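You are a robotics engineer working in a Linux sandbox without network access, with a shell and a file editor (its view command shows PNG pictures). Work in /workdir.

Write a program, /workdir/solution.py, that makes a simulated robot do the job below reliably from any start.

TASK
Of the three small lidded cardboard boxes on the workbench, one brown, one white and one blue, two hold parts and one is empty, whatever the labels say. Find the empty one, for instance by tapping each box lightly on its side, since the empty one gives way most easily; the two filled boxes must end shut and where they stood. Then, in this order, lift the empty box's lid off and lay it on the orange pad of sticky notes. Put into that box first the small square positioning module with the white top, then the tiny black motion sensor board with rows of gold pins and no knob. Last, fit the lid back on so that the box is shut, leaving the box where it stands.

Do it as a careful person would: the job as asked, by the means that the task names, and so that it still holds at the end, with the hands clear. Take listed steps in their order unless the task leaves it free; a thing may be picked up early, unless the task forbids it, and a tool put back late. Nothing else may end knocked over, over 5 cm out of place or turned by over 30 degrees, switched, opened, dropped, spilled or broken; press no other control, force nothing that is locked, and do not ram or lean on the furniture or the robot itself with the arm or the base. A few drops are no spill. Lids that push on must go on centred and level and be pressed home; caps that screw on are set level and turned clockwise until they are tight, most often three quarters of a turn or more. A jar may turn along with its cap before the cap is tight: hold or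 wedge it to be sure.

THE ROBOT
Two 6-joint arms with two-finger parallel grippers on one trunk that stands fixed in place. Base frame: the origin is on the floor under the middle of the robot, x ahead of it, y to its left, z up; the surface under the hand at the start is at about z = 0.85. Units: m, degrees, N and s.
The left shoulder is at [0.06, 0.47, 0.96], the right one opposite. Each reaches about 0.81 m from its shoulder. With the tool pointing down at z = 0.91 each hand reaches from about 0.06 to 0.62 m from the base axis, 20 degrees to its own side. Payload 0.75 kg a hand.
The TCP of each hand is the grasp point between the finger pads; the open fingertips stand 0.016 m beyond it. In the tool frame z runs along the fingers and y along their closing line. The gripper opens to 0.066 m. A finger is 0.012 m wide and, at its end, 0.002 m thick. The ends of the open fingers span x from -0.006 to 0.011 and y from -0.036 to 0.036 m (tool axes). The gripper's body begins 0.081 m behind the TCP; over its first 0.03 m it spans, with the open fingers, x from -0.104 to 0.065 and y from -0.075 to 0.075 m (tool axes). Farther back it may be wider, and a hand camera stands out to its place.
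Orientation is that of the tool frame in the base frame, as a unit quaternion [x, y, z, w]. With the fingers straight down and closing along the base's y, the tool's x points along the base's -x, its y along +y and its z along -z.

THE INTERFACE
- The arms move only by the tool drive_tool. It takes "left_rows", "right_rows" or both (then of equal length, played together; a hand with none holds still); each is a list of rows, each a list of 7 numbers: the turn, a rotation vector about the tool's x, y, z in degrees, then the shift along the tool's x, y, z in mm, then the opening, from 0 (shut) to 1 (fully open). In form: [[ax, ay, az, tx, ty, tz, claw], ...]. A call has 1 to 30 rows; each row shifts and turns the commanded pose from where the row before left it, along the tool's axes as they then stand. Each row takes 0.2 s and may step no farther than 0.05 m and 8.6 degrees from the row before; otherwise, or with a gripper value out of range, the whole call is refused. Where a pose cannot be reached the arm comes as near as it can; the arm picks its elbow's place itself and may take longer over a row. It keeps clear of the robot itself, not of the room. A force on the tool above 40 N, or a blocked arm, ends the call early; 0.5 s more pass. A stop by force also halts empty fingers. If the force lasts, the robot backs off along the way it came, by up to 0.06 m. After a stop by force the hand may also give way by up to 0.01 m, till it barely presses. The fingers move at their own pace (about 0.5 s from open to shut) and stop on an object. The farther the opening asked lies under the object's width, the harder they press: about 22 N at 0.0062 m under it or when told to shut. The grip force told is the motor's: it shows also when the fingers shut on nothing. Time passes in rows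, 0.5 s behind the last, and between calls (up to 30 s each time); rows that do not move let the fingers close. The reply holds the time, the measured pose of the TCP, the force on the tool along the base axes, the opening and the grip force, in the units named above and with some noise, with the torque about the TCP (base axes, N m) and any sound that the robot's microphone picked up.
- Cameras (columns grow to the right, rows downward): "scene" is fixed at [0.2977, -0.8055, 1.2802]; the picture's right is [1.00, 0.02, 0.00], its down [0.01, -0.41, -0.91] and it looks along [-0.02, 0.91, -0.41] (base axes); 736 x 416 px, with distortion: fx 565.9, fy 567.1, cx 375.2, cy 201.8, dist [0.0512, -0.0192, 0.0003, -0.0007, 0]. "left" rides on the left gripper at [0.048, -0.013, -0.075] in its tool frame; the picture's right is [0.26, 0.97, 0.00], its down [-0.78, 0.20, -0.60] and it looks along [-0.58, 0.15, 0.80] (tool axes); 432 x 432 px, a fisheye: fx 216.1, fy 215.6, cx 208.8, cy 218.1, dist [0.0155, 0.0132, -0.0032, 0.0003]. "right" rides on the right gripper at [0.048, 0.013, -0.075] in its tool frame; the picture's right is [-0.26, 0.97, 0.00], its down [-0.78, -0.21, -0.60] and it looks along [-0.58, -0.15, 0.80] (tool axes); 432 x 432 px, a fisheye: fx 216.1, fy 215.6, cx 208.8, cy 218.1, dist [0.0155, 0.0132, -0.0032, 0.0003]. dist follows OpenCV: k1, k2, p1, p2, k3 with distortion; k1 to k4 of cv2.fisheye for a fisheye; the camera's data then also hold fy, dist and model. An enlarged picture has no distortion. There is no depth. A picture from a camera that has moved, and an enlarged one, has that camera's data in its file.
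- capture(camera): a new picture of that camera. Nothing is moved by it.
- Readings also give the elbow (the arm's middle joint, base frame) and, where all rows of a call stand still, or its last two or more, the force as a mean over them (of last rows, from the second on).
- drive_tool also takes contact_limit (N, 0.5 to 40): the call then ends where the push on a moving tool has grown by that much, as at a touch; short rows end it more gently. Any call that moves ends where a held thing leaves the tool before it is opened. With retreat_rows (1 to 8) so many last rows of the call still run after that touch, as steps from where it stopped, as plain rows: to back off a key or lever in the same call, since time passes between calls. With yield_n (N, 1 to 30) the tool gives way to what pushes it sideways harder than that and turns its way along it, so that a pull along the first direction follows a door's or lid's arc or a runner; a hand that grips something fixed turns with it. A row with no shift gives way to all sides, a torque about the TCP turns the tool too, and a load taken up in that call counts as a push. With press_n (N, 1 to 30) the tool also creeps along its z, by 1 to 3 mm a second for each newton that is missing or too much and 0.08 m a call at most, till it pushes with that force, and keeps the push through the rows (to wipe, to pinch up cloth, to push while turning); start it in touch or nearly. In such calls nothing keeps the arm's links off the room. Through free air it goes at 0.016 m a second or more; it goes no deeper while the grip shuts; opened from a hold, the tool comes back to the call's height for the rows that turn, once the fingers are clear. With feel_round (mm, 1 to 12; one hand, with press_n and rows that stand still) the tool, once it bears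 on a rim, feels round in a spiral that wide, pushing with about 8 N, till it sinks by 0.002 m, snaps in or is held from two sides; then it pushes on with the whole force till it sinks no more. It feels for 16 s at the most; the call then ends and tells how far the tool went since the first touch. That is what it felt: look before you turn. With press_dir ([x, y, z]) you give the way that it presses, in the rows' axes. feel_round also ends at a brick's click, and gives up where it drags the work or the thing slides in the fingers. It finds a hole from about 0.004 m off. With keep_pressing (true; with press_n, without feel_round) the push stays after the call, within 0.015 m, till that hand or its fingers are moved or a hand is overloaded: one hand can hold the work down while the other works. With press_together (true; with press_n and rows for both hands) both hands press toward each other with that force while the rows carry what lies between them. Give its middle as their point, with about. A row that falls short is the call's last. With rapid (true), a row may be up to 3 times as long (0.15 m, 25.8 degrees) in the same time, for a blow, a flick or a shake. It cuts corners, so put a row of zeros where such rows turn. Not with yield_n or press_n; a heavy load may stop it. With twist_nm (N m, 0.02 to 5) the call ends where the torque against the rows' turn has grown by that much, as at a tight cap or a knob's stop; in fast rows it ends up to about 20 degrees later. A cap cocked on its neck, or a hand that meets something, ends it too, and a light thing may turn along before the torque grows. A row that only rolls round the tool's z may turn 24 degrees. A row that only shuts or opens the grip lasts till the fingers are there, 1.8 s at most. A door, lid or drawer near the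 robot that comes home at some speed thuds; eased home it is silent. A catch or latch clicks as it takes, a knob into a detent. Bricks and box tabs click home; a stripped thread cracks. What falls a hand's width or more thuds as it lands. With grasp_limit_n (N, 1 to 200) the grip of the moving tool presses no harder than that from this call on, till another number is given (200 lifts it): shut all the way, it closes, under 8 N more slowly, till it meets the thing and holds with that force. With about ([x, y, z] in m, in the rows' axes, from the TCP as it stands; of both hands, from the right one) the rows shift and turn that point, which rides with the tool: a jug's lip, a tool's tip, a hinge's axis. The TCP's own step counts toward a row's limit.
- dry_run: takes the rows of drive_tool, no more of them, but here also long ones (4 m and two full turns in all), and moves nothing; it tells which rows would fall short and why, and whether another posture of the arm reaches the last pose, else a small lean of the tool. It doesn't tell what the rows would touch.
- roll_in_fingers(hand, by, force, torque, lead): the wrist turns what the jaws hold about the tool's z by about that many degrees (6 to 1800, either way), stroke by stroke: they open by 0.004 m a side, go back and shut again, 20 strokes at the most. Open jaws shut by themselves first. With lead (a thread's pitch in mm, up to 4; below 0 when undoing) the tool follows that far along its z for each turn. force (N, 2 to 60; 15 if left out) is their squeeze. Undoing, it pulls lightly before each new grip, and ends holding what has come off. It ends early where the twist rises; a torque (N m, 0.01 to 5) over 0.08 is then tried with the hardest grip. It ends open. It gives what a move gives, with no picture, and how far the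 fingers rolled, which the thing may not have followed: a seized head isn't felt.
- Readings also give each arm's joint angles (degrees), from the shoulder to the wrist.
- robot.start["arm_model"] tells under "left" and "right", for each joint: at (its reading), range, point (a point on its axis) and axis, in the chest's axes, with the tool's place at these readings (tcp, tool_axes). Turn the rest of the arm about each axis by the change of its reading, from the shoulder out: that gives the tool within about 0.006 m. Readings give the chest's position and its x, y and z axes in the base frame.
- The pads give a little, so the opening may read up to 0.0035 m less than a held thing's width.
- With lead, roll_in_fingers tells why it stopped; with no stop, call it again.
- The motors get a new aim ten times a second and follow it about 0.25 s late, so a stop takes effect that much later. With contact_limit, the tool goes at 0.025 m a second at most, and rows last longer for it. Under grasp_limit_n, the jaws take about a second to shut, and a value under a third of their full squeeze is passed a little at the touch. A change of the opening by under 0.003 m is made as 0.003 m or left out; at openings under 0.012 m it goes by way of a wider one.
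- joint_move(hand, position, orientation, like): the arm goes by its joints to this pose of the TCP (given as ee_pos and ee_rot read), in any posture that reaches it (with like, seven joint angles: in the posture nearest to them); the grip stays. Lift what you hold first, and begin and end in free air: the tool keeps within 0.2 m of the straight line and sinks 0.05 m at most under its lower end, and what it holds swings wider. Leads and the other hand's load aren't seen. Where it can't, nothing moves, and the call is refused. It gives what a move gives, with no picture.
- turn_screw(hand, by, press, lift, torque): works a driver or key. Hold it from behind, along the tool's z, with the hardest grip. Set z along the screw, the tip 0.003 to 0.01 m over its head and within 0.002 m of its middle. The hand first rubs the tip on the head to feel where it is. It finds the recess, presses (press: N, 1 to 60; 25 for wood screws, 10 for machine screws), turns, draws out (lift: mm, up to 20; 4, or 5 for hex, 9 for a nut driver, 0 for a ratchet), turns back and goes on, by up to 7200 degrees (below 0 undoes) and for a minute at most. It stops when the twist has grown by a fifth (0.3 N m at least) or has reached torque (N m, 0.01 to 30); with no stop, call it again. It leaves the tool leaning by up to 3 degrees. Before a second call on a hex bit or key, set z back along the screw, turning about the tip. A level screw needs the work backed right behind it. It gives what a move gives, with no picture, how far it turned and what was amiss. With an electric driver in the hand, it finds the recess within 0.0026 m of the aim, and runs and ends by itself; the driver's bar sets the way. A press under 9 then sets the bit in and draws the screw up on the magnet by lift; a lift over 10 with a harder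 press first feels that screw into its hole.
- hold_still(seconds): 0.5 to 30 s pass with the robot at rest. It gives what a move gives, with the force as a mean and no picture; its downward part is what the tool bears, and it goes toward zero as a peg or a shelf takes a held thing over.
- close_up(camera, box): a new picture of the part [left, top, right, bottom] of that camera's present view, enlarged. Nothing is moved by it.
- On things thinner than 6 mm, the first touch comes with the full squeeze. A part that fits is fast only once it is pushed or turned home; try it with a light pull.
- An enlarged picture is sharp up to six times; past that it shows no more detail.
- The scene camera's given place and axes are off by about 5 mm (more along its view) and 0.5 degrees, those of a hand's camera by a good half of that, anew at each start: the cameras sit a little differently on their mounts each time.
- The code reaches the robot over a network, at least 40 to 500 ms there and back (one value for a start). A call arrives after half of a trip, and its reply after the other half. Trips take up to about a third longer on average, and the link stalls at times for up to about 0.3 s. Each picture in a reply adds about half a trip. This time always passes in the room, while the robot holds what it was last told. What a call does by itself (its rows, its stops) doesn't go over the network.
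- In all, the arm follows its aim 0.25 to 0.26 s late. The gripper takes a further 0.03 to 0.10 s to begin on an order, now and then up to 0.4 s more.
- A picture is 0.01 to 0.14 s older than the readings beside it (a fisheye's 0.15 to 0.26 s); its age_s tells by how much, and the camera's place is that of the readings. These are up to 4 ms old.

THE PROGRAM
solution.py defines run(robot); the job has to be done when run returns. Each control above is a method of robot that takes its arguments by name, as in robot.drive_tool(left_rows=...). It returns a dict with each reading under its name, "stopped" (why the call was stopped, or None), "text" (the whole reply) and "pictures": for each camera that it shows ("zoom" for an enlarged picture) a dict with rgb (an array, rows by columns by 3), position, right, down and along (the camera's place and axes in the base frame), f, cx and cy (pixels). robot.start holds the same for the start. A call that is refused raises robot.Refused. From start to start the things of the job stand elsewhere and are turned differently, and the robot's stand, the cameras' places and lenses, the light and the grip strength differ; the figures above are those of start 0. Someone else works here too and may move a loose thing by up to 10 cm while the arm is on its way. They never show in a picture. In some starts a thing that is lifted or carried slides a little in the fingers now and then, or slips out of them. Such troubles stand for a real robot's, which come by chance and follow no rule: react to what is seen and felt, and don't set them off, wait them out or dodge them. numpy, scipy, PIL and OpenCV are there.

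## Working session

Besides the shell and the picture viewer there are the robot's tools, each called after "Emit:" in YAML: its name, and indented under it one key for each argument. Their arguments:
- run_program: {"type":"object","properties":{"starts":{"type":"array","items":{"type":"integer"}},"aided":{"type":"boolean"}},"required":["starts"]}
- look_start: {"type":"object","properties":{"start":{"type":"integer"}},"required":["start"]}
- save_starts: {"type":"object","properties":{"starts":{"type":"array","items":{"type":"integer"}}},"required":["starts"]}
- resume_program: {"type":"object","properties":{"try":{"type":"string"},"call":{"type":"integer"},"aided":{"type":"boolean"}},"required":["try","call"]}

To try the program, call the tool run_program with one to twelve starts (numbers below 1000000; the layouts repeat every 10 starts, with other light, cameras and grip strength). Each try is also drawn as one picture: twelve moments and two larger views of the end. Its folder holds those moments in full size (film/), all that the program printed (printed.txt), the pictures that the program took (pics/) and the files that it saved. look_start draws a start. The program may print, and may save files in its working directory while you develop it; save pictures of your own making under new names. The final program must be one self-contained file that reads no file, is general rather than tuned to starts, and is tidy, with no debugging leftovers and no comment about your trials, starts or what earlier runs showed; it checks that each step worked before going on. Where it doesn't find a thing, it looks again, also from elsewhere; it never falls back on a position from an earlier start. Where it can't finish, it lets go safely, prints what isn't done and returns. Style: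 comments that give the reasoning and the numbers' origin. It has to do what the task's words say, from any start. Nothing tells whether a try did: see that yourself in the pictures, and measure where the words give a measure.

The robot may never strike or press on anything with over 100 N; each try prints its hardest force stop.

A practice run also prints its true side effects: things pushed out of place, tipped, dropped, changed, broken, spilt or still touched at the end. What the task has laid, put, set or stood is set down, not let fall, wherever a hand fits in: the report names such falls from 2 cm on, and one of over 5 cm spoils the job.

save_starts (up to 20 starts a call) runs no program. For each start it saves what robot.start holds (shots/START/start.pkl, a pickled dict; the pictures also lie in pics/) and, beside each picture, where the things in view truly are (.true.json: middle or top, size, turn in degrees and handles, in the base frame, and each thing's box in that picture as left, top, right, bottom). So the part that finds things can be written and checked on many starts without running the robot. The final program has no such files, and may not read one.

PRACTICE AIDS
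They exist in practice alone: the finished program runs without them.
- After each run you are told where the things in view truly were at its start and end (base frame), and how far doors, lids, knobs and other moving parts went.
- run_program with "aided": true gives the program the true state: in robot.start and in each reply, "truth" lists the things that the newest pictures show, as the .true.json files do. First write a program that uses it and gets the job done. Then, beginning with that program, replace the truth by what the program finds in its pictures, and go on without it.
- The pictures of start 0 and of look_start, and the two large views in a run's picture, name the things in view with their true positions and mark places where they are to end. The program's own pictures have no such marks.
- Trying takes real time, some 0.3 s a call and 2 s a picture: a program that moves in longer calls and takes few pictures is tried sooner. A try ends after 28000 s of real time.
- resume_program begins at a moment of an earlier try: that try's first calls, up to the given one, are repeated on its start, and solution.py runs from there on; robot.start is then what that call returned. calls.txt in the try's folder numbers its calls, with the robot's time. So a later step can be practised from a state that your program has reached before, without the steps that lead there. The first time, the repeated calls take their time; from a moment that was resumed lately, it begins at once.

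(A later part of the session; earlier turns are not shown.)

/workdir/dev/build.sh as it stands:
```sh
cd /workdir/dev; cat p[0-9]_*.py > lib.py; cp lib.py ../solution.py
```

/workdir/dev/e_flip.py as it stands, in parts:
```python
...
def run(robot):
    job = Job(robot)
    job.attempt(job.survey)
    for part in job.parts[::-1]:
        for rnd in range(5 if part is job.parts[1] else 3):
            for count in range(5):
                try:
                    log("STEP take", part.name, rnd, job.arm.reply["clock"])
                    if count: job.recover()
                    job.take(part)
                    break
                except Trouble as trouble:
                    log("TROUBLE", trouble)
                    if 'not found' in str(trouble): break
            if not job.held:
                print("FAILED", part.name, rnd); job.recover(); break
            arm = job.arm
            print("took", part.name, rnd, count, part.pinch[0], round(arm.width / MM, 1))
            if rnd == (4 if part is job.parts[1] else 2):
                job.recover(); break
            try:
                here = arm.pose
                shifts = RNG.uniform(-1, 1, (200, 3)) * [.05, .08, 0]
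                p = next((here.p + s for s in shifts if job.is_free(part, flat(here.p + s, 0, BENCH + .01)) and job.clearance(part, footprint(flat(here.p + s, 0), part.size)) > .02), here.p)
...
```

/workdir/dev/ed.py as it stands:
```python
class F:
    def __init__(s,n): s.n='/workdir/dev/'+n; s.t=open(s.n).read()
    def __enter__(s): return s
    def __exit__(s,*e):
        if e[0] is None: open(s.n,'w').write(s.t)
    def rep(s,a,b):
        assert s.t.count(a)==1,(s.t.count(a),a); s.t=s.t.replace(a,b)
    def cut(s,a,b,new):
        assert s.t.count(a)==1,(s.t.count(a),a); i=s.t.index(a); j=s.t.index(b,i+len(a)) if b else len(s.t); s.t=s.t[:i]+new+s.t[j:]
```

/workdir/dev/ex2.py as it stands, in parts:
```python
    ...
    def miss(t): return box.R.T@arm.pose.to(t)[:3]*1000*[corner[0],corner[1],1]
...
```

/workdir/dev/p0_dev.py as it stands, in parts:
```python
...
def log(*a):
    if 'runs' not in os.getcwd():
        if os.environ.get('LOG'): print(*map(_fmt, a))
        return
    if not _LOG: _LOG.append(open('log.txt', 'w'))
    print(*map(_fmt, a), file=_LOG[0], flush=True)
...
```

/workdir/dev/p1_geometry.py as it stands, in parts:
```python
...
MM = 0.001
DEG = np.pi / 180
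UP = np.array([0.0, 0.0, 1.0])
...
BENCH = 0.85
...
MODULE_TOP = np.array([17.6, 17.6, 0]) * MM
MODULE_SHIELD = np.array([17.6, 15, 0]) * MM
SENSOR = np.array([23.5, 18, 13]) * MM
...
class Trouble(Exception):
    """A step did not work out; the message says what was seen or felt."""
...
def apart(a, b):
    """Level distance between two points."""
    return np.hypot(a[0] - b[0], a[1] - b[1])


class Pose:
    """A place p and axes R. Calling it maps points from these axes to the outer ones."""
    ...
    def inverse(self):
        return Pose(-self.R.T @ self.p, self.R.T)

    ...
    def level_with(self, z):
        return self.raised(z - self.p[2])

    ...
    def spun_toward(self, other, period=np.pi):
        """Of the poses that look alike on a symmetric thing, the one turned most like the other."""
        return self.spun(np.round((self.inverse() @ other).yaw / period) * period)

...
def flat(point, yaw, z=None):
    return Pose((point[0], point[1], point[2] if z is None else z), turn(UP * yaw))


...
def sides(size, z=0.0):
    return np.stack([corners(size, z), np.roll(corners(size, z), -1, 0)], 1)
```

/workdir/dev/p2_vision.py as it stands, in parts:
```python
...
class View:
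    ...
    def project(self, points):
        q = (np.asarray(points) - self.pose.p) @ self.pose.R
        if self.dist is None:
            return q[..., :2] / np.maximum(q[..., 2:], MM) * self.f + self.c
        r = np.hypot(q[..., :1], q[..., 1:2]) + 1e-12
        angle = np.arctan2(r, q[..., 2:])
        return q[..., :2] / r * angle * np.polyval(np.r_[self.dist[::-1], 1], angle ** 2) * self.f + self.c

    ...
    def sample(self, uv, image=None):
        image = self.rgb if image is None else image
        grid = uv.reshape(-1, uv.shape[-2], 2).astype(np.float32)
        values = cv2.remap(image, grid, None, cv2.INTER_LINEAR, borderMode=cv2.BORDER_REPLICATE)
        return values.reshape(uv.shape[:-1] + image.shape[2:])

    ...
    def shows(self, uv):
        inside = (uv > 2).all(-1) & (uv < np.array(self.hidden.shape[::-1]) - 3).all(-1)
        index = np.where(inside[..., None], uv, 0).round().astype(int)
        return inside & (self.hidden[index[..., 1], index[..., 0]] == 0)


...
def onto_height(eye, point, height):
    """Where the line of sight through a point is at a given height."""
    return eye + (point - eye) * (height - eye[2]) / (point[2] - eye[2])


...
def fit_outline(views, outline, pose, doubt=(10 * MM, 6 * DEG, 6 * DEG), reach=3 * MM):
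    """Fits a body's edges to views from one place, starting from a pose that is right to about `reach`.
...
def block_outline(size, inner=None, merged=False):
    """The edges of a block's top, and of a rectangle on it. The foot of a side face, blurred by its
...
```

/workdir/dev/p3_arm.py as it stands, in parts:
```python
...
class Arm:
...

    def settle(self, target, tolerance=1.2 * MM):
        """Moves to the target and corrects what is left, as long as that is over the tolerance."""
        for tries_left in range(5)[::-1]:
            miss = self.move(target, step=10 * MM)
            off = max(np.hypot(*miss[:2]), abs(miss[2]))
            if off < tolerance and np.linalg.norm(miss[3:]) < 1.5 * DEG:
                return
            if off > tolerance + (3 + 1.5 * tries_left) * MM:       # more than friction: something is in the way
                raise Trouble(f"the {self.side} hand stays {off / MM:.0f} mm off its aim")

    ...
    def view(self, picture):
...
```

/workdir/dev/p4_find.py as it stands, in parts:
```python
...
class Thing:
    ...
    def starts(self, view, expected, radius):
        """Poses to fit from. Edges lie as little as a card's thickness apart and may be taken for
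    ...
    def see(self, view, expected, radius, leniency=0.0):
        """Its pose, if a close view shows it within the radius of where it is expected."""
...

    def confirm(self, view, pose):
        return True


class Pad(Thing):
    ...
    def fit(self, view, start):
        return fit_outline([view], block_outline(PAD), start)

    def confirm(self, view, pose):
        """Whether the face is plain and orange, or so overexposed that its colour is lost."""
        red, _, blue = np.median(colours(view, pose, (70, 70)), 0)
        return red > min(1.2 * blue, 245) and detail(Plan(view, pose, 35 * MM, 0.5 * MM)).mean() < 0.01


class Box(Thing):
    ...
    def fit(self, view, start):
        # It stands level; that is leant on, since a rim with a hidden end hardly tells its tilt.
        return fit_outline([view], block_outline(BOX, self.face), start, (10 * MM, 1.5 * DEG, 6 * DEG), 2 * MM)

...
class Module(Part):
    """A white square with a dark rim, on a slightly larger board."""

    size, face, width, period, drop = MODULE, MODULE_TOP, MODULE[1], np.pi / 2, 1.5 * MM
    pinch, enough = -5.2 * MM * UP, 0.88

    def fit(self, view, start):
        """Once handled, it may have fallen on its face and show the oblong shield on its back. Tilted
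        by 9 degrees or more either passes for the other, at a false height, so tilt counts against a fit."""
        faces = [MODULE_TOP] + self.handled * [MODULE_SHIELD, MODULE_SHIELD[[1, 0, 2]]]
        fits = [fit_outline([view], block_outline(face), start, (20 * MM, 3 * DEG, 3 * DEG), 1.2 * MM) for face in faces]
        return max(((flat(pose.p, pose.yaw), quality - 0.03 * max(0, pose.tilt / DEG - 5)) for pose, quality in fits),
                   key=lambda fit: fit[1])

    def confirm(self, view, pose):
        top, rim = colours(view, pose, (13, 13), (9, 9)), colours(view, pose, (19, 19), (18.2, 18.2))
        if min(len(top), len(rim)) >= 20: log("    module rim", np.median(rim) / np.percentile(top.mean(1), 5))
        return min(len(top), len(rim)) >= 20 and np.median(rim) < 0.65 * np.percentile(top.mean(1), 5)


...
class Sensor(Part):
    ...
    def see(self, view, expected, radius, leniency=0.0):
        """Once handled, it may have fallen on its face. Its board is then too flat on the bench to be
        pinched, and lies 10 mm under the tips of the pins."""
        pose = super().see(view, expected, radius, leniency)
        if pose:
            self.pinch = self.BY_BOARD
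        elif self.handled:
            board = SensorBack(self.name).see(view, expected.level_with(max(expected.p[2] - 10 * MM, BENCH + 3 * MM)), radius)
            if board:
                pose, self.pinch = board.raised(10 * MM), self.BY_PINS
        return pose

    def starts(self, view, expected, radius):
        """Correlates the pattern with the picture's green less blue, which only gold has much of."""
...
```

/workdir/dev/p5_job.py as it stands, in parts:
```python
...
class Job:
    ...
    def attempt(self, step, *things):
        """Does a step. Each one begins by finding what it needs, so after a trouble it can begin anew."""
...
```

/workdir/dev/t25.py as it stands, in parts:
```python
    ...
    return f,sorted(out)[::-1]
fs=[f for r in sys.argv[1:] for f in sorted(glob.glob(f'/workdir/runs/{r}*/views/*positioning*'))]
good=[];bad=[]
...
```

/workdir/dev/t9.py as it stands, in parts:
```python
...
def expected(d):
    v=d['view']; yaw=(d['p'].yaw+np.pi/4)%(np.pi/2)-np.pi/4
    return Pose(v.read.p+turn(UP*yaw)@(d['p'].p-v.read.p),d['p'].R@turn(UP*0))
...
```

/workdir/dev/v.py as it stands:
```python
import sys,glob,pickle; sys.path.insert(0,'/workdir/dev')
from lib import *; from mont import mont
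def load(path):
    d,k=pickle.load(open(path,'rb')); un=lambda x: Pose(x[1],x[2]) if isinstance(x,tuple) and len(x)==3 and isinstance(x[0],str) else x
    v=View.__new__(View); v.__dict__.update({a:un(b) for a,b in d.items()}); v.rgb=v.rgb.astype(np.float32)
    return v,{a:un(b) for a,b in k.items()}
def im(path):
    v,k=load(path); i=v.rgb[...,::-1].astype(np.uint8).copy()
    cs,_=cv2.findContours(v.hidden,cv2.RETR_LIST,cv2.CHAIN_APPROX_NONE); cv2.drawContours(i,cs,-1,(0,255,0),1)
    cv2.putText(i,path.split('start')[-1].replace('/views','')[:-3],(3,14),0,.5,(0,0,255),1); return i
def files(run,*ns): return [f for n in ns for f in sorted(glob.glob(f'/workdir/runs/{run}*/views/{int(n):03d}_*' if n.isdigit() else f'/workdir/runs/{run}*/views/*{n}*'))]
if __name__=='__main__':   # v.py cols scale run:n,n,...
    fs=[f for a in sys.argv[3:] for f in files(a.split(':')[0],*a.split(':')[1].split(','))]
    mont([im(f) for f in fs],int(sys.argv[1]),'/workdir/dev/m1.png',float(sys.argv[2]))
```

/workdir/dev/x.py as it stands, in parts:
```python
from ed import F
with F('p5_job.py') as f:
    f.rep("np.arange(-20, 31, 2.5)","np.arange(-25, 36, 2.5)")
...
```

```bash
cd /workdir/dev; cat > N.sh <<'E'
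# N.sh run : compact story
grep -E 'STEP|TROUBLE|DROP|gripped|  view|note .*<|push|^plan' /workdir/runs/$1/log.txt | awk '/  view/{v=$2; next} /note/{print "n" v, $0; next} {print}' | sed -E 's/motion sensor board/S/; s/positioning module/M/; s/ tilt \[[^]]*\]>//; s/ (left|right) level.*//; s/  note//; s/ +/ /g; s/\.[0-9]+//g; s/TROUBLE the/!!/' | tr '\n' '|' | sed 's/STEP/\nSTEP/g' | cut -c1-${2:-420}; echo
E
sh N.sh 035_start2 | tail -n +3 | grep -E '!!|TROUB|take M'; echo ==4;  sh N.sh 035_start4 | tail -n +3 | grep -E '!!|TROUB'; echo ==7; sh N.sh 035_start7 | tail -n +3 | grep -E '!!|TROUB|S 2'; echo ==8; sh N.sh 035_start8 | tail -n +3| grep -E '!!|TROUB|M 0'
```

```text
STEP take S 1 238|n45 S <[ 314 -248 881] yaw 57|plan S 6 right <[ 318 -242 875. ] yaw -122 75|n48 S <[ 316 -246 863] yaw 57|!! S is not where it was expected|
STEP take M 0 548|plan M 11 right <[435 -65 850] yaw 177 19|n69 M <[424 -30. 855] yaw -5|!! M is not where it was expected|
STEP take M 0 557|plan M 42 right <[424 -30. 850] yaw -5 3|n70 M <[424 -28 855] yaw 85|n71 M <[424 -28 855] yaw 85|gripped M 21 <[ 0 -0 -3] yaw -90|DROP M <[424 35 899] yaw -13|
STEP take M 1 647|n81 M <[456 53 855] yaw 40|plan M 16 left <[456 53 851. ] yaw 130 38|n82 M <[456 47 853] yaw 40|n83 M <[451 50 862] yaw 40|gripped M 0 <[ 0 0 -5] yaw -0|!! fingers did not get hold of the M|
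STEP take M 1 716|plan M 16 left <[451 50 858. ] yaw 130 34|n84 M <[451 51 865] yaw 40|n92 M <[450 51 863. ] yaw 40|!! M is not where it was expected|
STEP take M 1 743|plan M 16 left <[450 51 858] yaw 130 33|n93 M <[451 51 865] yaw 40|n94 M <[450 53 870] yaw 40|gripped M 0 <[-0 -0 -3] yaw -0|!! fingers did not get hold of the M|
STEP take M 1 810|plan M 16 left <[450 53 865] yaw 130 34|n95 M <[451 51 865] yaw 40|n96 M <[452 52 865] yaw 40|gripped M 0 <[-0. 0 -4] yaw 0|!! fingers did not get hold of the M|
STEP take M 1 852|plan M 16 left <[452 52 861. ] yaw 130 36|n97 M <[451 51 865] yaw 40|n98 M <[452 52 865] yaw 40|gripped M 0 <[-0 -0 -5] yaw -0|!! fingers did not get hold of the M|
==4
STEP take S 3 379|n42 S <[485 -47 842] yaw -157|plan S 24 right <[479. -50. 836] yaw -157 82|n43 S <[480. -53 864] yaw -158|!! S is not where it was expected|
STEP take M 2 873|n115 M <[461 170 848. ] yaw 39|plan M 10 left <[461 170 842] yaw 39 33|n116 M <[450 167. 851. ] yaw 40|n117 M <[451 166 852] yaw 40|!! left hand stays 5 mm off its aim|
==7
STEP take S 2 328|n59 S <[447 83 859] yaw 50|plan S 10 left <[452 89 852] yaw 50 79|n60 S <[444 83 862] yaw 49|n61 S <[443 82 861] yaw 49|gripped S 7 <[-6 0 -6] yaw -0|DROP S <[400 107 902] yaw 53|
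STEP take S 3 423|n92 S <[411 107. 858] yaw 28|plan S 10 left <[412. 107 849] yaw 28 57|!! S is not where it was expected|
STEP take S 3 515|n144 S <[410 107 858] yaw 28|plan S 10 left <[411 108. 849] yaw 28 56|!! S is not where it was expected|
STEP take S 3 675|n196 S <[410 107 857] yaw 28|plan S 10 left <[411 108 849] yaw 28 56|!! S is not where it was expected|
STEP take S 3 835|n248 S <[411 106 858] yaw 28|plan S 10 left <[411 107 850. ] yaw 28 57|!! S is not where it was expected|
STEP take S 3 994|n300 S <[411 107 858] yaw 28|plan S 10 left <[411 108 849] yaw 28 56|!! S is not where it was expected|
==8
STEP take S 1 207|TROUBLE not found: S|
STEP take M 0 488|plan M 8 left <[418 271 855] yaw 62 21|n146 M <[420 275 856] yaw 61|n147 M <[420. 275. 856] yaw 60|gripped M 18 <[ 0. 0 -4] yaw 0|DROP M <[412 307 902] yaw 56|
```

```bash
cd /workdir/dev; cat > t31.py <<'E'
# views that show a given point: t31.py run x y from
from v import *
p=np.array([float(sys.argv[2]),float(sys.argv[3]),BENCH+.006]); out=[]
for f in files(sys.argv[1],'scan'):
    n=int(f.split('/')[-1][:3])
    if n>int(sys.argv[4]):
        v,k=load(f)
        if apart(k['point'],p)<.03: out.append(str(n))
print(','.join(out[:int(sys.argv[5])]))
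E
a=$(python3 t31.py 035_start8 .474 .112 40 4); b=$(python3 t31.py 035_start7 .407 .109 64 3); python3 v.py 6 0.45 035_start2:81,82,83,84,94,96 035_start7:$b,92,93,145 035_start8:$a,147,148 035_start4:42,43,115,116,117,118
```

```text
(no output)
```

View /workdir/dev/m1.png

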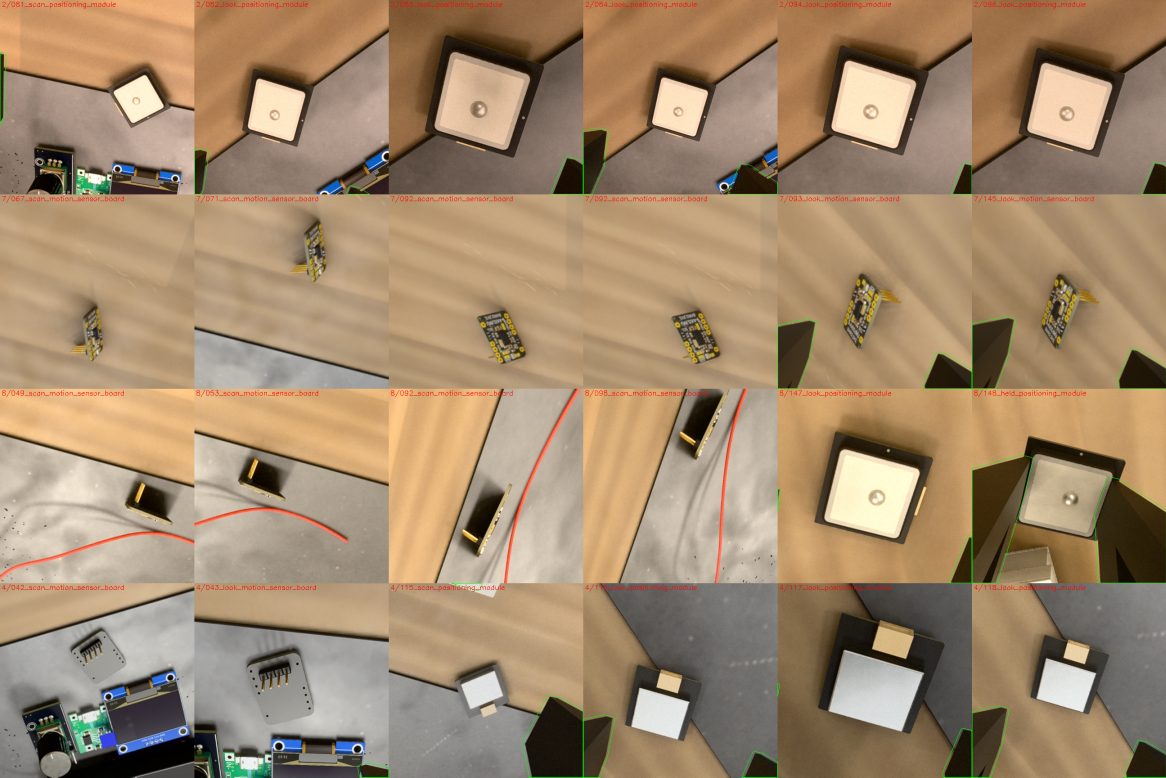

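```bash
cd /workdir/dev; cat > t32.py <<'E'
from v import *
import lib
for f in [f for a in sys.argv[1:] for f in files(a.split(':')[0],*a.split(':')[1].split(','))]:
    v,k=load(f); e=k.get('expected') or Pose(k['point']); t=Module('m'); print(f[14:].replace('views/','')[:16],round(e.p[2]/MM),end=': ')
    st=list(t.starts(v,e,.015))
    for face in (MODULE_TOP,MODULE_SHIELD,MODULE_SHIELD[[1,0,2]]):
        r=sorted({(round(q,2),round(p.p[2]/MM),round(p.tilt/DEG)) for s in st for p,q in [fit_outline([v],block_outline(face),s,(20*MM,3*DEG,3*DEG),1.2*MM)]})[::-1]
        o=[]
        for x in r:
            if all(abs(x[1]-y[1])>3 for y in o): o.append(x)
        print(o[:2],end=' | ')
    print()
E
python3 t32.py 035_start2:81,82,83,84,94,96 035_start4:115,116,117,118,119 032_start10:42,43 032_start19:49,50 | tr -d ','
```

```text
035_start2/081_s 856: [(0.45 877 6) (0.45 861 1)] | [(0.52 882 3) (0.48 862 4)] | [(0.48 895 2) (0.46 843 2)] | 
035_start2/082_l 856: [(0.99 854 12) (0.93 866 6)] | [(0.94 866 10) (0.93 854 12)] | [(0.98 865 6) (0.92 873 11)] | 
035_start2/083_l 853: [(0.96 854 11) (0.86 864 6)] | [(0.9 854 12) (0.83 869 10)] | [(0.94 863 7) (0.84 869 10)] | 
035_start2/084_l 863: [(0.98 854 12) (0.93 866 6)] | [(0.94 867 8) (0.92 872 11)] | [(0.92 872 11) (0.72 863 6)] | 
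035_start2/094_l 866: [(0.97 854 12) (0.96 866 7)] | [(0.94 866 8) (0.84 870 10)] | [(0.95 870 6) (0.92 865 10)] | 
035_start2/096_l 865: [(0.98 854 12) (0.97 866 7)] | [(0.95 866 9) (0.85 870 10)] | [(0.95 871 6) (0.75 859 7)] | 
035_start4/115_s 856: [(0.99 847 9) (0.94 876 4)] | [(0.99 889 18) (0.77 830 5)] | [(0.99 848 6) (0.78 880 6)] | 
035_start4/116_l 848: [(0.88 851 10) (0.41 844 1)] | [(0.85 872 21) (0.73 839 4)] | [(0.99 851 5) (0.72 855 11)] | 
035_start4/117_l 851: [(0.84 853 10) (0.76 864 19)] | [(0.79 868 28) (0.71 851 9)] | [(1.0 853 6) (0.88 865 16)] | 
035_start4/118_l 853: [(0.97 851 20) (0.82 867 20)] | [(0.87 871 29) (0.77 828 5)] | [(0.99 852 5) (0.94 867 17)] | 
035_start4/119_l 852: [(0.89 852 18) (0.69 865 19)] | [(0.85 858 22) (0.73 843 3)] | [(1.0 853 6) (0.9 865 15)] | 
032_start10/042_ 839: [(0.84 849 7) (0.76 845 25)] | [(0.76 830 1) (0.75 845 1)] | [(1.0 853 0) (0.96 865 14)] | 
032_start10/043_ 845: [(0.91 847 8) (0.85 851 6)] | [(1.0 853 2) (0.79 847 1)] | [(1.0 853 2) (0.75 836 1)] | 
032_start19/049_ 843: [(0.92 850 3) (0.73 830 2)] | [(0.82 871 19) (0.75 829 3)] | [(0.97 851 4)] | 
032_start19/050_ 849: [(0.88 852 3) (0.77 835 2)] | [(0.82 838 2) (0.8 867 23)] | [(1.0 852 6) (0.8 864 9)] | 
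```

```bash
cd /workdir/dev; python3 - <<'E'
from ed import F
with F('p1_geometry.py') as f:
    f.rep("np.array([17.6, 15, 0])", "np.array([17.2, 14.7, 0])")
with F('p4_find.py') as f:
    f.cut('''        """Once handled, it may have fallen on its face and show the oblong''', "    def confirm(self, view, pose):\n        top, rim", '''        """Once handled, it may have fallen on its face and show the oblong shield on its back."""
        faces = [MODULE_TOP] + self.handled * [MODULE_SHIELD, MODULE_SHIELD[[1, 0, 2]]]
        return max((self.fit_face(view, start, face) for face in faces), key=lambda fit: fit[1])

    def fit_face(self, view, start, face):
        """Only edges from white to dark count, not the others a millimetre away. Tilt counts against
        the fit, since with it either face passes for the other, at a false height."""
        pose, quality = fit_outline([view], block_outline(face), start, (20 * MM, 3 * DEG, 3 * DEG), 1.2 * MM)
        edges = np.array([sides(face + wider * MM) for wider in (-0.8, 1)])
        uv = view.project(pose(np.linspace(edges[:, :, 0], edges[:, :, 1], 12)[1:-1]).swapaxes(0, 1))
        (inside, outside), shown = view.sample(uv).mean(-1), view.shows(uv).all(0)
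        right = (inside > 0.7 * np.median(inside)) & (outside < 0.85 * inside) & shown
        quality = min(quality, 0.08 + right.sum() / max(shown.sum(), 10))
        return flat(pose.p, pose.yaw), quality - 0.01 * max(0, pose.tilt / DEG - 5)

''')
    f.rep("pinch, enough = -5.2 * MM * UP, 0.88", "pinch = -5.2 * MM * UP")
E
sh build.sh
cat > t33.py <<'E'
# all module views, handled and not: z statistics
from v import *
import lib, multiprocessing as mp
def job(f):
    v,k=load(f); e=k.get('expected') or Pose(k['point']); held='held' in f
    if not held: e=e.level_with(BENCH+.006)
    t=Module('m'); a=t.see(v,e,.015,.15*held); t.handled=True; b=t.see(v,e,.015,.15*held)
    return f,[round((p.p[2]-e.p[2])/MM,1) if p else None for p in (a,b)],b and t.fit(v,b)[1]
fs=[f for r in sys.argv[1:] for f in sorted(glob.glob(f'/workdir/runs/{r}*/views/*positioning*'))]
Z=[]
for f,z,q in mp.Pool(2).map(job,fs):
    n=f[14:].replace('views/','').replace('start','')[:15]
    if z[1] is not None: Z.append((z[1],q))
    if (z[1] is None and 'scan' not in f) or (z[1] is not None and abs(z[1])>(6 if 'scan' in f else 3)): print(n,z,q and round(q,2),end='; ')
print(); print(len(fs),len(Z),np.percentile(Z,[0,5,25,50,75,95,100],axis=0).T.round(2).tolist())
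E
time timeout 570 python3 t33.py 032 034 035
```

```text
032_11/107_look [np.float64(3.4), np.float64(3.4)] 1.0; 032_11/108_look [None, None] None; 032_11/111_look [np.float64(3.7), np.float64(3.7)] 1.0; 032_11/112_look [np.float64(3.3), np.float64(3.3)] 0.99; 032_13/047_look [None, None] None; 032_19/040_look [None, None] None; 032_19/045_held [np.float64(-5.3), np.float64(-5.3)] 0.93; 034_4/042_held_ [np.float64(-0.9), np.float64(8.8)] 0.86; 034_7/205_look_ [None, None] None; 034_7/212_scan_ [None, np.float64(-6.2)] 1.0; 034_7/215_held_ [np.float64(3.7), np.float64(7.6)] 0.83; 034_7/220_held_ [np.float64(-2.7), np.float64(-5.6)] 0.9; 034_8/091_held_ [np.float64(-7.4), np.float64(-3.4)] 0.97; 035_2/067_look_ [None, None] None; 035_7/335_held_ [np.float64(-0.3), np.float64(-4.0)] 0.79; 035_8/151_look_ [None, np.float64(-3.2)] 1.0; 035_8/153_held_ [None, np.float64(-14.2)] 0.71; 
239 186 [[-14.2, -3.38, -1.68, -0.5, 0.18, 3.38, 8.8], [0.65, 0.83, 0.97, 0.99, 1.0, 1.0, 1.0]]
real	3m34.086s
user	6m39.438s
sys	0m2.662s
```

```bash
cd /workdir/dev; python3 v.py 6 0.45 034_start4:42 034_start7:215,220 034_start8:91 035_start7:335 035_start8:153 032_start19:45,53 032_start11:108 032_start13:47 034_start7:205 035_start2:67
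```

```text
(no output)
```

View /workdir/dev/m1.png

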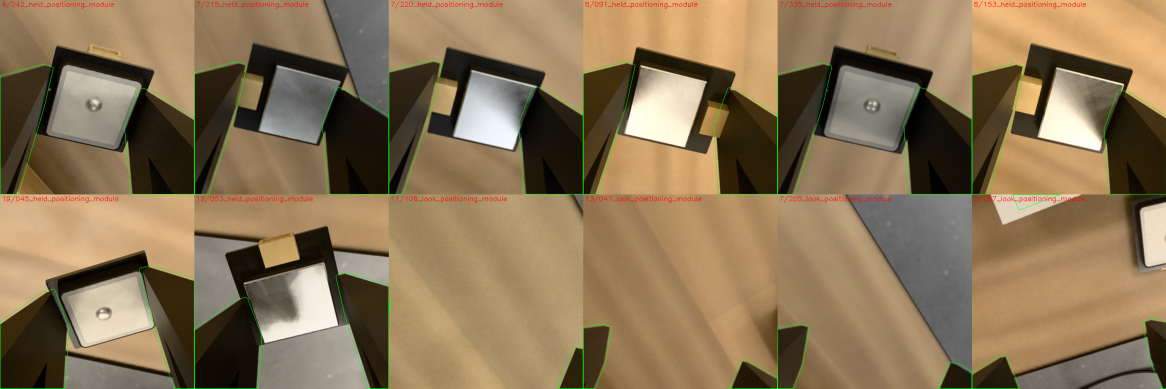

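```bash
cd /workdir/dev; sed -i 's/\.handled/.upset/g' p4_find.py p5_job.py t2[89].py t33.py; python3 - <<'E'
from ed import F
with F('p4_find.py') as f:
    f.rep("        self.upset = False\n", "        self.upset = False      # whether something went wrong with it, so that it may lie any way up\n")
    f.rep('"""Once handled, it may have fallen on its face and show the oblong shield on its back."""', '"""If it has fallen on its face, it shows the oblong shield on its back."""')
    f.rep('''"""Once handled, it may have fallen on its face. Its board is then too flat on the bench to be
        pinched, and lies 10 mm under the tips of the pins."""''', '''"""If it has fallen on its face, its board is too flat on the bench to be pinched, and lies
        10 mm under the tips of the pins."""''')
with F('p5_job.py') as f:
    f.rep("        thing.rest, thing.upset = None, True\n        arm.settle(thing.pose @ grasp)\n", "        thing.rest = None\n        arm.settle(thing.pose @ grasp, early=3 * MM * (thing in self.parts))     # the fingertips may meet the bench\n")
    f.rep('''        if pose:
            pose = Pose(pose.p, expected.R) if thing in self.parts else pose.spun_toward(expected)
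            self.grip = arm.pose.inverse() @ pose
        elif thing not in self.parts:       # the fingers hide much of a part, but little of a lid
            raise Trouble(f"the {thing.name} does not sit right in the fingers")
''', '''        if thing in self.parts:     # the fingers hide so much of it that only its direction is sure
            point = pose.p if pose else expected.p
            height = expected.p[2] + np.clip(point[2] - expected.p[2], -3 * MM, MM)
            pose = Pose(onto_height(view.pose.p, point, height), expected.R)
        if not pose:
            raise Trouble(f"the {thing.name} does not sit right in the fingers")
        self.grip = arm.pose.inverse() @ pose.spun_toward(expected)
''')
    f.rep('''                log("TROUBLE", trouble)
''', '''                log("TROUBLE", trouble)
                for thing in things:
                    thing.upset = True
''')
with F('p3_arm.py') as f:
    f.rep('''    def settle(self, target, tolerance=1.2 * MM):
        """Moves to the target and corrects what is left, as long as that is over the tolerance."""''', '''    def settle(self, target, tolerance=1.2 * MM, early=0.0):
        """Moves to the target and corrects what is left, as long as that is over the tolerance. In the
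        end it is content to have come to rest `early`, so much above it."""''')
    f.rep("            off = max(np.hypot(*miss[:2]), abs(miss[2]))\n", "            off = max(np.hypot(*miss[:2]), miss[2], -miss[2] - early * (tries_left < 3))\n")
E
sed -i 's/log("TROUBLE", trouble)$/log("TROUBLE", trouble); part.upset = True/; s/^            job.recover()$/            part.upset = True; job.recover()/' e_flip.py; sh build.sh; python3 -c "import lib"; python3 v.py 4 0.8 035_start7:67,71,92,93 035_start8:49,53,92,98
```

```text
(no output)
```

Emit:
run_program:
  starts: [10,11,12,19,26,20]

```text
start 10: the program ran to its end; ended at 703 s after 377 calls; force stops 0; side effects: none; picture: runs/036_start10/film.png
truly, at the start (base frame, m): box lid middle [0.43, -0.017, 0.869], turned -90.0 degrees; sticky notes middle [0.384, -0.257, 0.855], turned 122.0 degrees; positioning module middle [0.415, 0.071, 0.853], turned 20.0 degrees; parts box middle [0.43, -0.017, 0.861], turned -90.0 degrees; motion sensor board middle [0.426, -0.13, 0.856], turned 70.0 degrees; box lid middle [0.3, -0.017, 0.869], turned -90.0 degrees; box lid middle [0.33, 0.143, 0.869], turned -90.0 degrees; parts box middle [0.3, -0.017, 0.861], turned -90.0 degrees; parts box middle [0.33, 0.143, 0.861], turned -90.0 degrees; encoder knob middle [0.559, 0.019, 0.875], turned to 0.0 degrees (shut 0.0, open 360.0); black lead middle [0.549, -0.033, 0.864]; red lead middle [0.553, 0.145, 0.865]; protective film middle [0.563, 0.062, 0.86], turned -88.0 degrees; display module middle [0.563, 0.066, 0.854], turned -88.0 degrees; rotary encoder middle [0.563, 0.019, 0.859], turned -87.0 degrees; charger board middle [0.566, 0.04, 0.854], turned -89.0 degrees
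truly, at the end (base frame, m): box lid middle [0.429, -0.018, 0.869], turned -90.0 degrees; sticky notes middle [0.384, -0.257, 0.855], turned 122.0 degrees; positioning module middle [0.43, -0.034, 0.855], turned -1.0 degrees; parts box middle [0.43, -0.017, 0.861], turned -90.0 degrees; motion sensor board middle [0.435, 0.0, 0.858], turned 90.0 degrees; box lid middle [0.33, 0.143, 0.869], turned -90.0 degrees; probe lead middle [0.592, 0.524, 0.857]; solder wire middle [0.588, -0.602, 0.876]; brass tip cleaner middle [0.61, -0.51, 0.863], turned -90.0 degrees; iron cord middle [0.601, -0.582, 0.857]; solder spool middle [0.62, -0.605, 0.888], turned to -0.0 degrees (shut 0.0, open 360.0); soldering iron middle [0.679, -0.425, 0.891], turned 0.0 degrees; solder reel stand middle [0.62, -0.605, 0.874], turned -90.0 degrees; probe lead middle [0.66, 0.495, 0.86]
truly, parts that move: encoder knob turns from 0 (shut) to 360 (open) degrees: 0 at the start, 0 to 0 on the way, 0 at the end; solder spool turns from 0 (shut) to 360 (open) degrees: -0 at the start, -0 to -0 on the way, -0 at the end; servo tester switch turns from -12 (shut) to 12 (open) degrees: -12 at the start, -12 to -12 on the way, -12 at the end; servo tester dial turns from -90 (shut) to 90 (open) degrees: 0 at the start, 0 to 0 on the way, 0 at the end
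The white box is empty.
Trouble: the white lid does not sit right on the white box.
Done: both parts are in the white box, and it is shut.

start 11: the program ran to its end; ended at 807 s after 478 calls; force stops 0; side effects: none; picture: runs/036_start11/film.png
truly, at the start (base frame, m): box lid middle [0.38, 0.039, 0.869], turned -90.0 degrees; sticky notes middle [0.293, -0.118, 0.855], turned 144.0 degrees; positioning module middle [0.432, 0.132, 0.853], turned -139.0 degrees; parts box middle [0.38, 0.039, 0.861], turned -90.0 degrees; motion sensor board middle [0.378, -0.123, 0.856], turned 39.0 degrees; box lid middle [0.28, 0.199, 0.869], turned -90.0 degrees; parts box middle [0.28, 0.199, 0.861], turned -90.0 degrees; box lid middle [0.25, 0.039, 0.869], turned -90.0 degrees; parts box middle [0.25, 0.039, 0.861], turned -90.0 degrees; red lead middle [0.503, 0.095, 0.865]; black lead middle [0.499, -0.083, 0.864]; encoder knob middle [0.509, -0.031, 0.875], turned to 0.0 degrees (shut 0.0, open 360.0); display module middle [0.513, 0.016, 0.854], turned -88.0 degrees; protective film middle [0.513, 0.012, 0.86], turned -88.0 degrees; rotary encoder middle [0.513, -0.031, 0.859], turned -87.0 degrees; charger board middle [0.516, -0.01, 0.854], turned -89.0 degrees
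truly, at the end (base frame, m): box lid middle [0.383, 0.038, 0.869], turned 91.0 degrees; sticky notes middle [0.293, -0.118, 0.855], turned 145.0 degrees; positioning module middle [0.383, 0.031, 0.855], turned -89.0 degrees; parts box middle [0.382, 0.038, 0.861], turned -89.0 degrees; motion sensor board middle [0.386, 0.054, 0.858], turned 3.0 degrees; box lid middle [0.28, 0.199, 0.869], turned -90.0 degrees; parts box middle [0.28, 0.199, 0.861], turned -90.0 degrees; probe lead middle [0.542, 0.474, 0.857]; brass tip cleaner middle [0.56, -0.56, 0.863], turned -90.0 degrees; solder wire middle [0.538, -0.652, 0.876]; soldering iron middle [0.629, -0.475, 0.891], turned 0.0 degrees; iron cord middle [0.551, -0.632, 0.857]; solder spool middle [0.57, -0.655, 0.888], turned to -0.0 degrees (shut 0.0, open 360.0); solder reel stand middle [0.57, -0.655, 0.874], turned -90.0 degrees; test probe middle [0.615, 0.315, 0.857], turned -90.0 degrees; header board middle [0.63, -0.345, 0.858], turned -90.0 degrees
truly, parts that move: encoder knob turns from 0 (shut) to 360 (open) degrees: 0 at the start, 0 to 0 on the way, 0 at the end; solder spool turns from 0 (shut) to 360 (open) degrees: -0 at the start, -0 to -0 on the way, -0 at the end; plus contact spring slides from 0 (shut) to 2 (open) mm: -0 at the start, -0 to -0 on the way, -0 at the end; servo tester switch turns from -12 (shut) to 12 (open) degrees: -12 at the start, -12 to -12 on the way, -12 at the end; servo tester dial turns from -90 (shut) to 90 (open) degrees: 0 at the start, 0 to 0 on the way, 0 at the end; meter dial turns from -60 (shut) to 60 (open) degrees: -60 at the start, -60 to -60 on the way, -60 at the end
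The white box is empty.
Trouble: the right arm was stopped: stopped in row 8 (right hand): the held thing left the tool; the commanded pose is now the measured one.
Trouble: the white lid does not sit right on the pad of sticky notes.
Trouble: the left arm was stopped: stopped in row 9 (left hand): the held thing left the tool; the commanded pose is now the measured one.
Trouble: the right arm was stopped: stopped in row 7 (right hand): the held thing left the tool; the commanded pose is now the measured one.
Done: both parts are in the white box, and it is shut.

start 12: the program ran to its end; ended at 584 s after 337 calls; force stops 0; side effects: none; picture: runs/036_start12/film.png
truly, at the start (base frame, m): 
truly, at the end (base frame, m): box lid middle [0.379, -0.042, 0.869], turned -90.0 degrees; sticky notes middle [0.312, -0.309, 0.855], turned 141.0 degrees; positioning module middle [0.381, -0.052, 0.855], turned 89.0 degrees; parts box middle [0.379, -0.041, 0.861], turned -90.0 degrees; motion sensor board middle [0.38, -0.024, 0.858], turned 179.0 degrees; probe lead middle [0.542, 0.524, 0.857]; brass tip cleaner middle [0.56, -0.51, 0.863], turned -90.0 degrees; iron cord middle [0.552, -0.582, 0.857]; solder spool middle [0.57, -0.605, 0.888], turned to -0.0 degrees (shut 0.0, open 360.0); box lid middle [0.28, 0.121, 0.869], turned -90.0 degrees; soldering iron middle [0.629, -0.425, 0.891], turned 0.0 degrees; parts box middle [0.28, 0.121, 0.861], turned -90.0 degrees; probe lead middle [0.61, 0.495, 0.86]; solder reel stand middle [0.57, -0.605, 0.874], turned -90.0 degrees; test probe middle [0.615, 0.365, 0.857], turned -90.0 degrees; red lead middle [0.503, 0.145, 0.865]
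truly, parts that move: servo tester switch turns from -12 (shut) to 12 (open) degrees: -12 at the start, -12 to -12 on the way, -12 at the end; servo tester dial turns from -90 (shut) to 90 (open) degrees: 0 at the start, 0 to 0 on the way, 0 at the end; encoder knob turns from 0 (shut) to 360 (open) degrees: 0 at the start, 0 to 0 on the way, 0 at the end; meter dial turns from -60 (shut) to 60 (open) degrees: -60 at the start, -60 to -60 on the way, -60 at the end; solder spool turns from 0 (shut) to 360 (open) degrees: -0 at the start, -0 to -0 on the way, -0 at the end
The white box is empty.
Done: both parts are in the white box, and it is shut.

start 19: the program ran to its end; ended at 545 s after 326 calls; force stops 0; side effects: none; picture: runs/036_start19/film.png
truly, at the start (base frame, m): box lid middle [0.38, -0.19, 0.869], turned -90.0 degrees; sticky notes middle [0.239, -0.439, 0.855], turned -57.0 degrees; positioning module middle [0.434, -0.073, 0.853], turned 37.0 degrees; parts box middle [0.38, -0.19, 0.861], turned -90.0 degrees; motion sensor board middle [0.351, -0.277, 0.856], turned 148.0 degrees; probe lead middle [0.542, 0.424, 0.857]; probe lead middle [0.61, 0.395, 0.86]; box lid middle [0.25, -0.19, 0.869], turned -90.0 degrees; parts box middle [0.25, -0.19, 0.861], turned -90.0 degrees; meter dial middle [0.69, 0.45, 0.89], turned to -60.0 degrees (shut -60.0, open 60.0); test probe middle [0.615, 0.265, 0.857], turned -90.0 degrees; hot plate switch middle [0.641, 0.647, 0.877], turned to -12.0 degrees (shut -12.0, open 12.0); multimeter middle [0.696, 0.45, 0.873], turned -90.0 degrees; test probe middle [0.665, 0.265, 0.857], turned -90.0 degrees; reflow hot plate middle [0.718, 0.605, 0.883], turned -90.0 degrees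; box lid middle [0.28, -0.03, 0.869], turned -90.0 degrees
truly, at the end (base frame, m): box lid middle [0.379, -0.188, 0.869], turned -89.0 degrees; sticky notes middle [0.239, -0.439, 0.855], turned -57.0 degrees; parts box middle [0.379, -0.188, 0.861], turned -89.0 degrees; box lid middle [0.25, -0.19, 0.869], turned -90.0 degrees; probe lead middle [0.542, 0.424, 0.857]; parts box middle [0.25, -0.19, 0.861], turned -90.0 degrees; brass tip cleaner middle [0.56, -0.61, 0.863], turned -90.0 degrees; soldering iron middle [0.629, -0.525, 0.891], turned 0.0 degrees; probe lead middle [0.61, 0.395, 0.86]; header board middle [0.63, -0.395, 0.858], turned -90.0 degrees; iron cord middle [0.551, -0.682, 0.857]; solder spool middle [0.57, -0.705, 0.888], turned to -0.0 degrees (shut 0.0, open 360.0); test probe middle [0.615, 0.265, 0.857], turned -90.0 degrees; solder reel stand middle [0.57, -0.705, 0.874], turned -90.0 degrees; iron rest middle [0.657, -0.525, 0.876], turned -90.0 degrees; black lead middle [0.499, -0.133, 0.864]
truly, parts that move: meter dial turns from -60 (shut) to 60 (open) degrees: -60 at the start, -60 to -60 on the way, -60 at the end; hot plate switch turns from -12 (shut) to 12 (open) degrees: -12 at the start, -12 to -12 on the way, -12 at the end; encoder knob turns from 0 (shut) to 360 (open) degrees: 0 at the start, 0 to 0 on the way, 0 at the end; solder spool turns from 0 (shut) to 360 (open) degrees: -0 at the start, -0 to -0 on the way, -0 at the end; servo tester switch turns from -12 (shut) to 12 (open) degrees: -12 at the start, -12 to -12 on the way, -12 at the end; servo tester dial turns from -90 (shut) to 90 (open) degrees: 0 at the start, 0 to 0 on the way, 0 at the end
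The white box is empty.
Trouble: the positioning module is not where it was expected.
Done: both parts are in the white box, and it is shut.

start 26: the program ran to its end; ended at 433 s after 278 calls; force stops 0; side effects: none; picture: runs/036_start26/film.png
truly, at the start (base frame, m): 
truly, at the end (base frame, m): box lid middle [0.376, 0.192, 0.869], turned -90.0 degrees; sticky notes middle [0.305, 0.008, 0.855], turned -172.0 degrees; positioning module middle [0.376, 0.182, 0.855], turned -90.0 degrees; parts box middle [0.377, 0.192, 0.861], turned -90.0 degrees; motion sensor board middle [0.375, 0.205, 0.858], turned 89.0 degrees; box lid middle [0.28, 0.351, 0.869], turned -90.0 degrees; parts box middle [0.28, 0.351, 0.861], turned -90.0 degrees; box lid middle [0.25, 0.191, 0.869], turned -90.0 degrees; probe lead middle [0.542, 0.474, 0.857]; parts box middle [0.25, 0.191, 0.861], turned -90.0 degrees; brass tip cleaner middle [0.56, -0.56, 0.863], turned -90.0 degrees; soldering iron middle [0.629, -0.475, 0.891], turned 0.0 degrees; probe lead middle [0.61, 0.445, 0.86]; iron cord middle [0.551, -0.632, 0.857]; solder spool middle [0.57, -0.655, 0.888], turned to -0.0 degrees (shut 0.0, open 360.0); solder reel stand middle [0.57, -0.655, 0.874], turned -90.0 degrees
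truly, parts that move: meter dial turns from -60 (shut) to 60 (open) degrees: -60 at the start, -60 to -60 on the way, -60 at the end; encoder knob turns from 0 (shut) to 360 (open) degrees: 0 at the start, 0 to 0 on the way, 0 at the end; solder spool turns from 0 (shut) to 360 (open) degrees: -0 at the start, -0 to -0 on the way, -0 at the end
The white box is empty.
Trouble: the positioning module is not where it was expected.
Done: both parts are in the white box, and it is shut.

start 20: the program ran to its end; ended at 543 s after 340 calls; force stops 2, the hardest at 40 N; side effects: none; picture: runs/036_start20/film.png
truly, at the start (base frame, m): box lid middle [0.43, -0.017, 0.869], turned -90.0 degrees; sticky notes middle [0.384, -0.257, 0.855], turned 122.0 degrees; positioning module middle [0.415, 0.071, 0.853], turned 20.0 degrees; parts box middle [0.43, -0.017, 0.861], turned -90.0 degrees; motion sensor board middle [0.426, -0.13, 0.856], turned 70.0 degrees; box lid middle [0.3, -0.017, 0.869], turned -90.0 degrees; parts box middle [0.3, -0.017, 0.861], turned -90.0 degrees; box lid middle [0.33, 0.143, 0.869], turned -90.0 degrees; parts box middle [0.33, 0.143, 0.861], turned -90.0 degrees; servo plug middle [0.623, -0.186, 0.853], turned 0.0 degrees; encoder knob middle [0.559, 0.019, 0.875], turned to 0.0 degrees (shut 0.0, open 360.0); black lead middle [0.549, -0.033, 0.864]; rotary encoder middle [0.563, 0.019, 0.859], turned -87.0 degrees; display module middle [0.563, 0.066, 0.854], turned -88.0 degrees; red lead middle [0.553, 0.145, 0.865]; charger board middle [0.566, 0.04, 0.854], turned -89.0 degrees
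truly, at the end (base frame, m): box lid middle [0.429, -0.017, 0.869], turned -90.0 degrees; sticky notes middle [0.384, -0.257, 0.855], turned 122.0 degrees; positioning module middle [0.43, -0.032, 0.855], turned 0.0 degrees; parts box middle [0.429, -0.017, 0.861], turned -90.0 degrees; motion sensor board middle [0.43, -0.001, 0.858], turned 92.0 degrees; box lid middle [0.33, 0.143, 0.869], turned -90.0 degrees; parts box middle [0.33, 0.143, 0.861], turned -90.0 degrees; probe lead middle [0.592, 0.524, 0.857]; brass tip cleaner middle [0.61, -0.51, 0.863], turned -90.0 degrees; iron cord middle [0.602, -0.582, 0.857]; solder spool middle [0.62, -0.605, 0.888], turned to -0.0 degrees (shut 0.0, open 360.0); soldering iron middle [0.679, -0.425, 0.891], turned 0.0 degrees; solder reel stand middle [0.62, -0.605, 0.874], turned -90.0 degrees; probe lead middle [0.66, 0.495, 0.86]; test probe middle [0.665, 0.365, 0.857], turned -90.0 degrees
truly, parts that move: encoder knob turns from 0 (shut) to 360 (open) degrees: 0 at the start, 0 to 0 on the way, 0 at the end; servo tester switch turns from -12 (shut) to 12 (open) degrees: -12 at the start, -12 to -12 on the way, -12 at the end; solder spool turns from 0 (shut) to 360 (open) degrees: -0 at the start, -0 to -0 on the way, -0 at the end; servo tester dial turns from -90 (shut) to 90 (open) degrees: 0 at the start, 0 to 0 on the way, 0 at the end
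The white box is empty.
Trouble: the left arm was stopped: stopped in row 26 (left hand): the force on the tool passed its limit at 40 N (the readings are from after the stop); the commanded pose is now the measured one.
Trouble: the left arm was stopped: stopped in row 4 (left hand): the force on the tool passed its limit at 40 N (the readings are from after the stop); the commanded pose is now the measured one.
Trouble: the motion sensor board is not where it was expected.
Done: both parts are in the white box, and it is shut.
```

```bash
cd /workdir/dev
grep -vE '  fit|back |module rim' /workdir/runs/036_start20/log.txt | grep -B9 -A3 'TROUBLE the left' | cut -c1-170 | sed 's/  */ /g'; grep -n -i 'force' /workdir/runs/036_start20/calls.txt | head -5 | cut -c1-300; python3 v.py 4 0.6 036_start19:look_white_box
```

```text
 waiting [ 0.1 -0.3 0.4] 0.00
 miss [-0.2 -1.5 3.4] 0
 miss [-1. 1.6 -2. ] 0
 miss [ 0.6 -0.7 1.9] 0
 miss [-0.7 0.7 -0.7] 0
 waiting [ 0.3 -0.3 0. ] 0.00
 miss [ 0.3 -0. 0.1] 1
 waiting [ 0.1 -0.1 0.4] 0.00
 miss [ 0. -0.1 3.4] 1
TROUBLE the left arm was stopped: stopped in row 26 (left hand): the force on the tool passed its limit at 40 N (the readings are from after the stop); the commanded pose
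STEP put_in positioning module white box 273.60
 miss [ 0.4 -0.2 -2.7] 1
TROUBLE the left arm was stopped: stopped in row 4 (left hand): the force on the tool passed its limit at 40 N (the readings are from after the stop); the commanded pose 
STEP put_in positioning module white box 281.30
 waiting [ 0.1 -0.2 0.4] 0.00
 waiting [ 0.2 -0.4 0.5] 0.00
```

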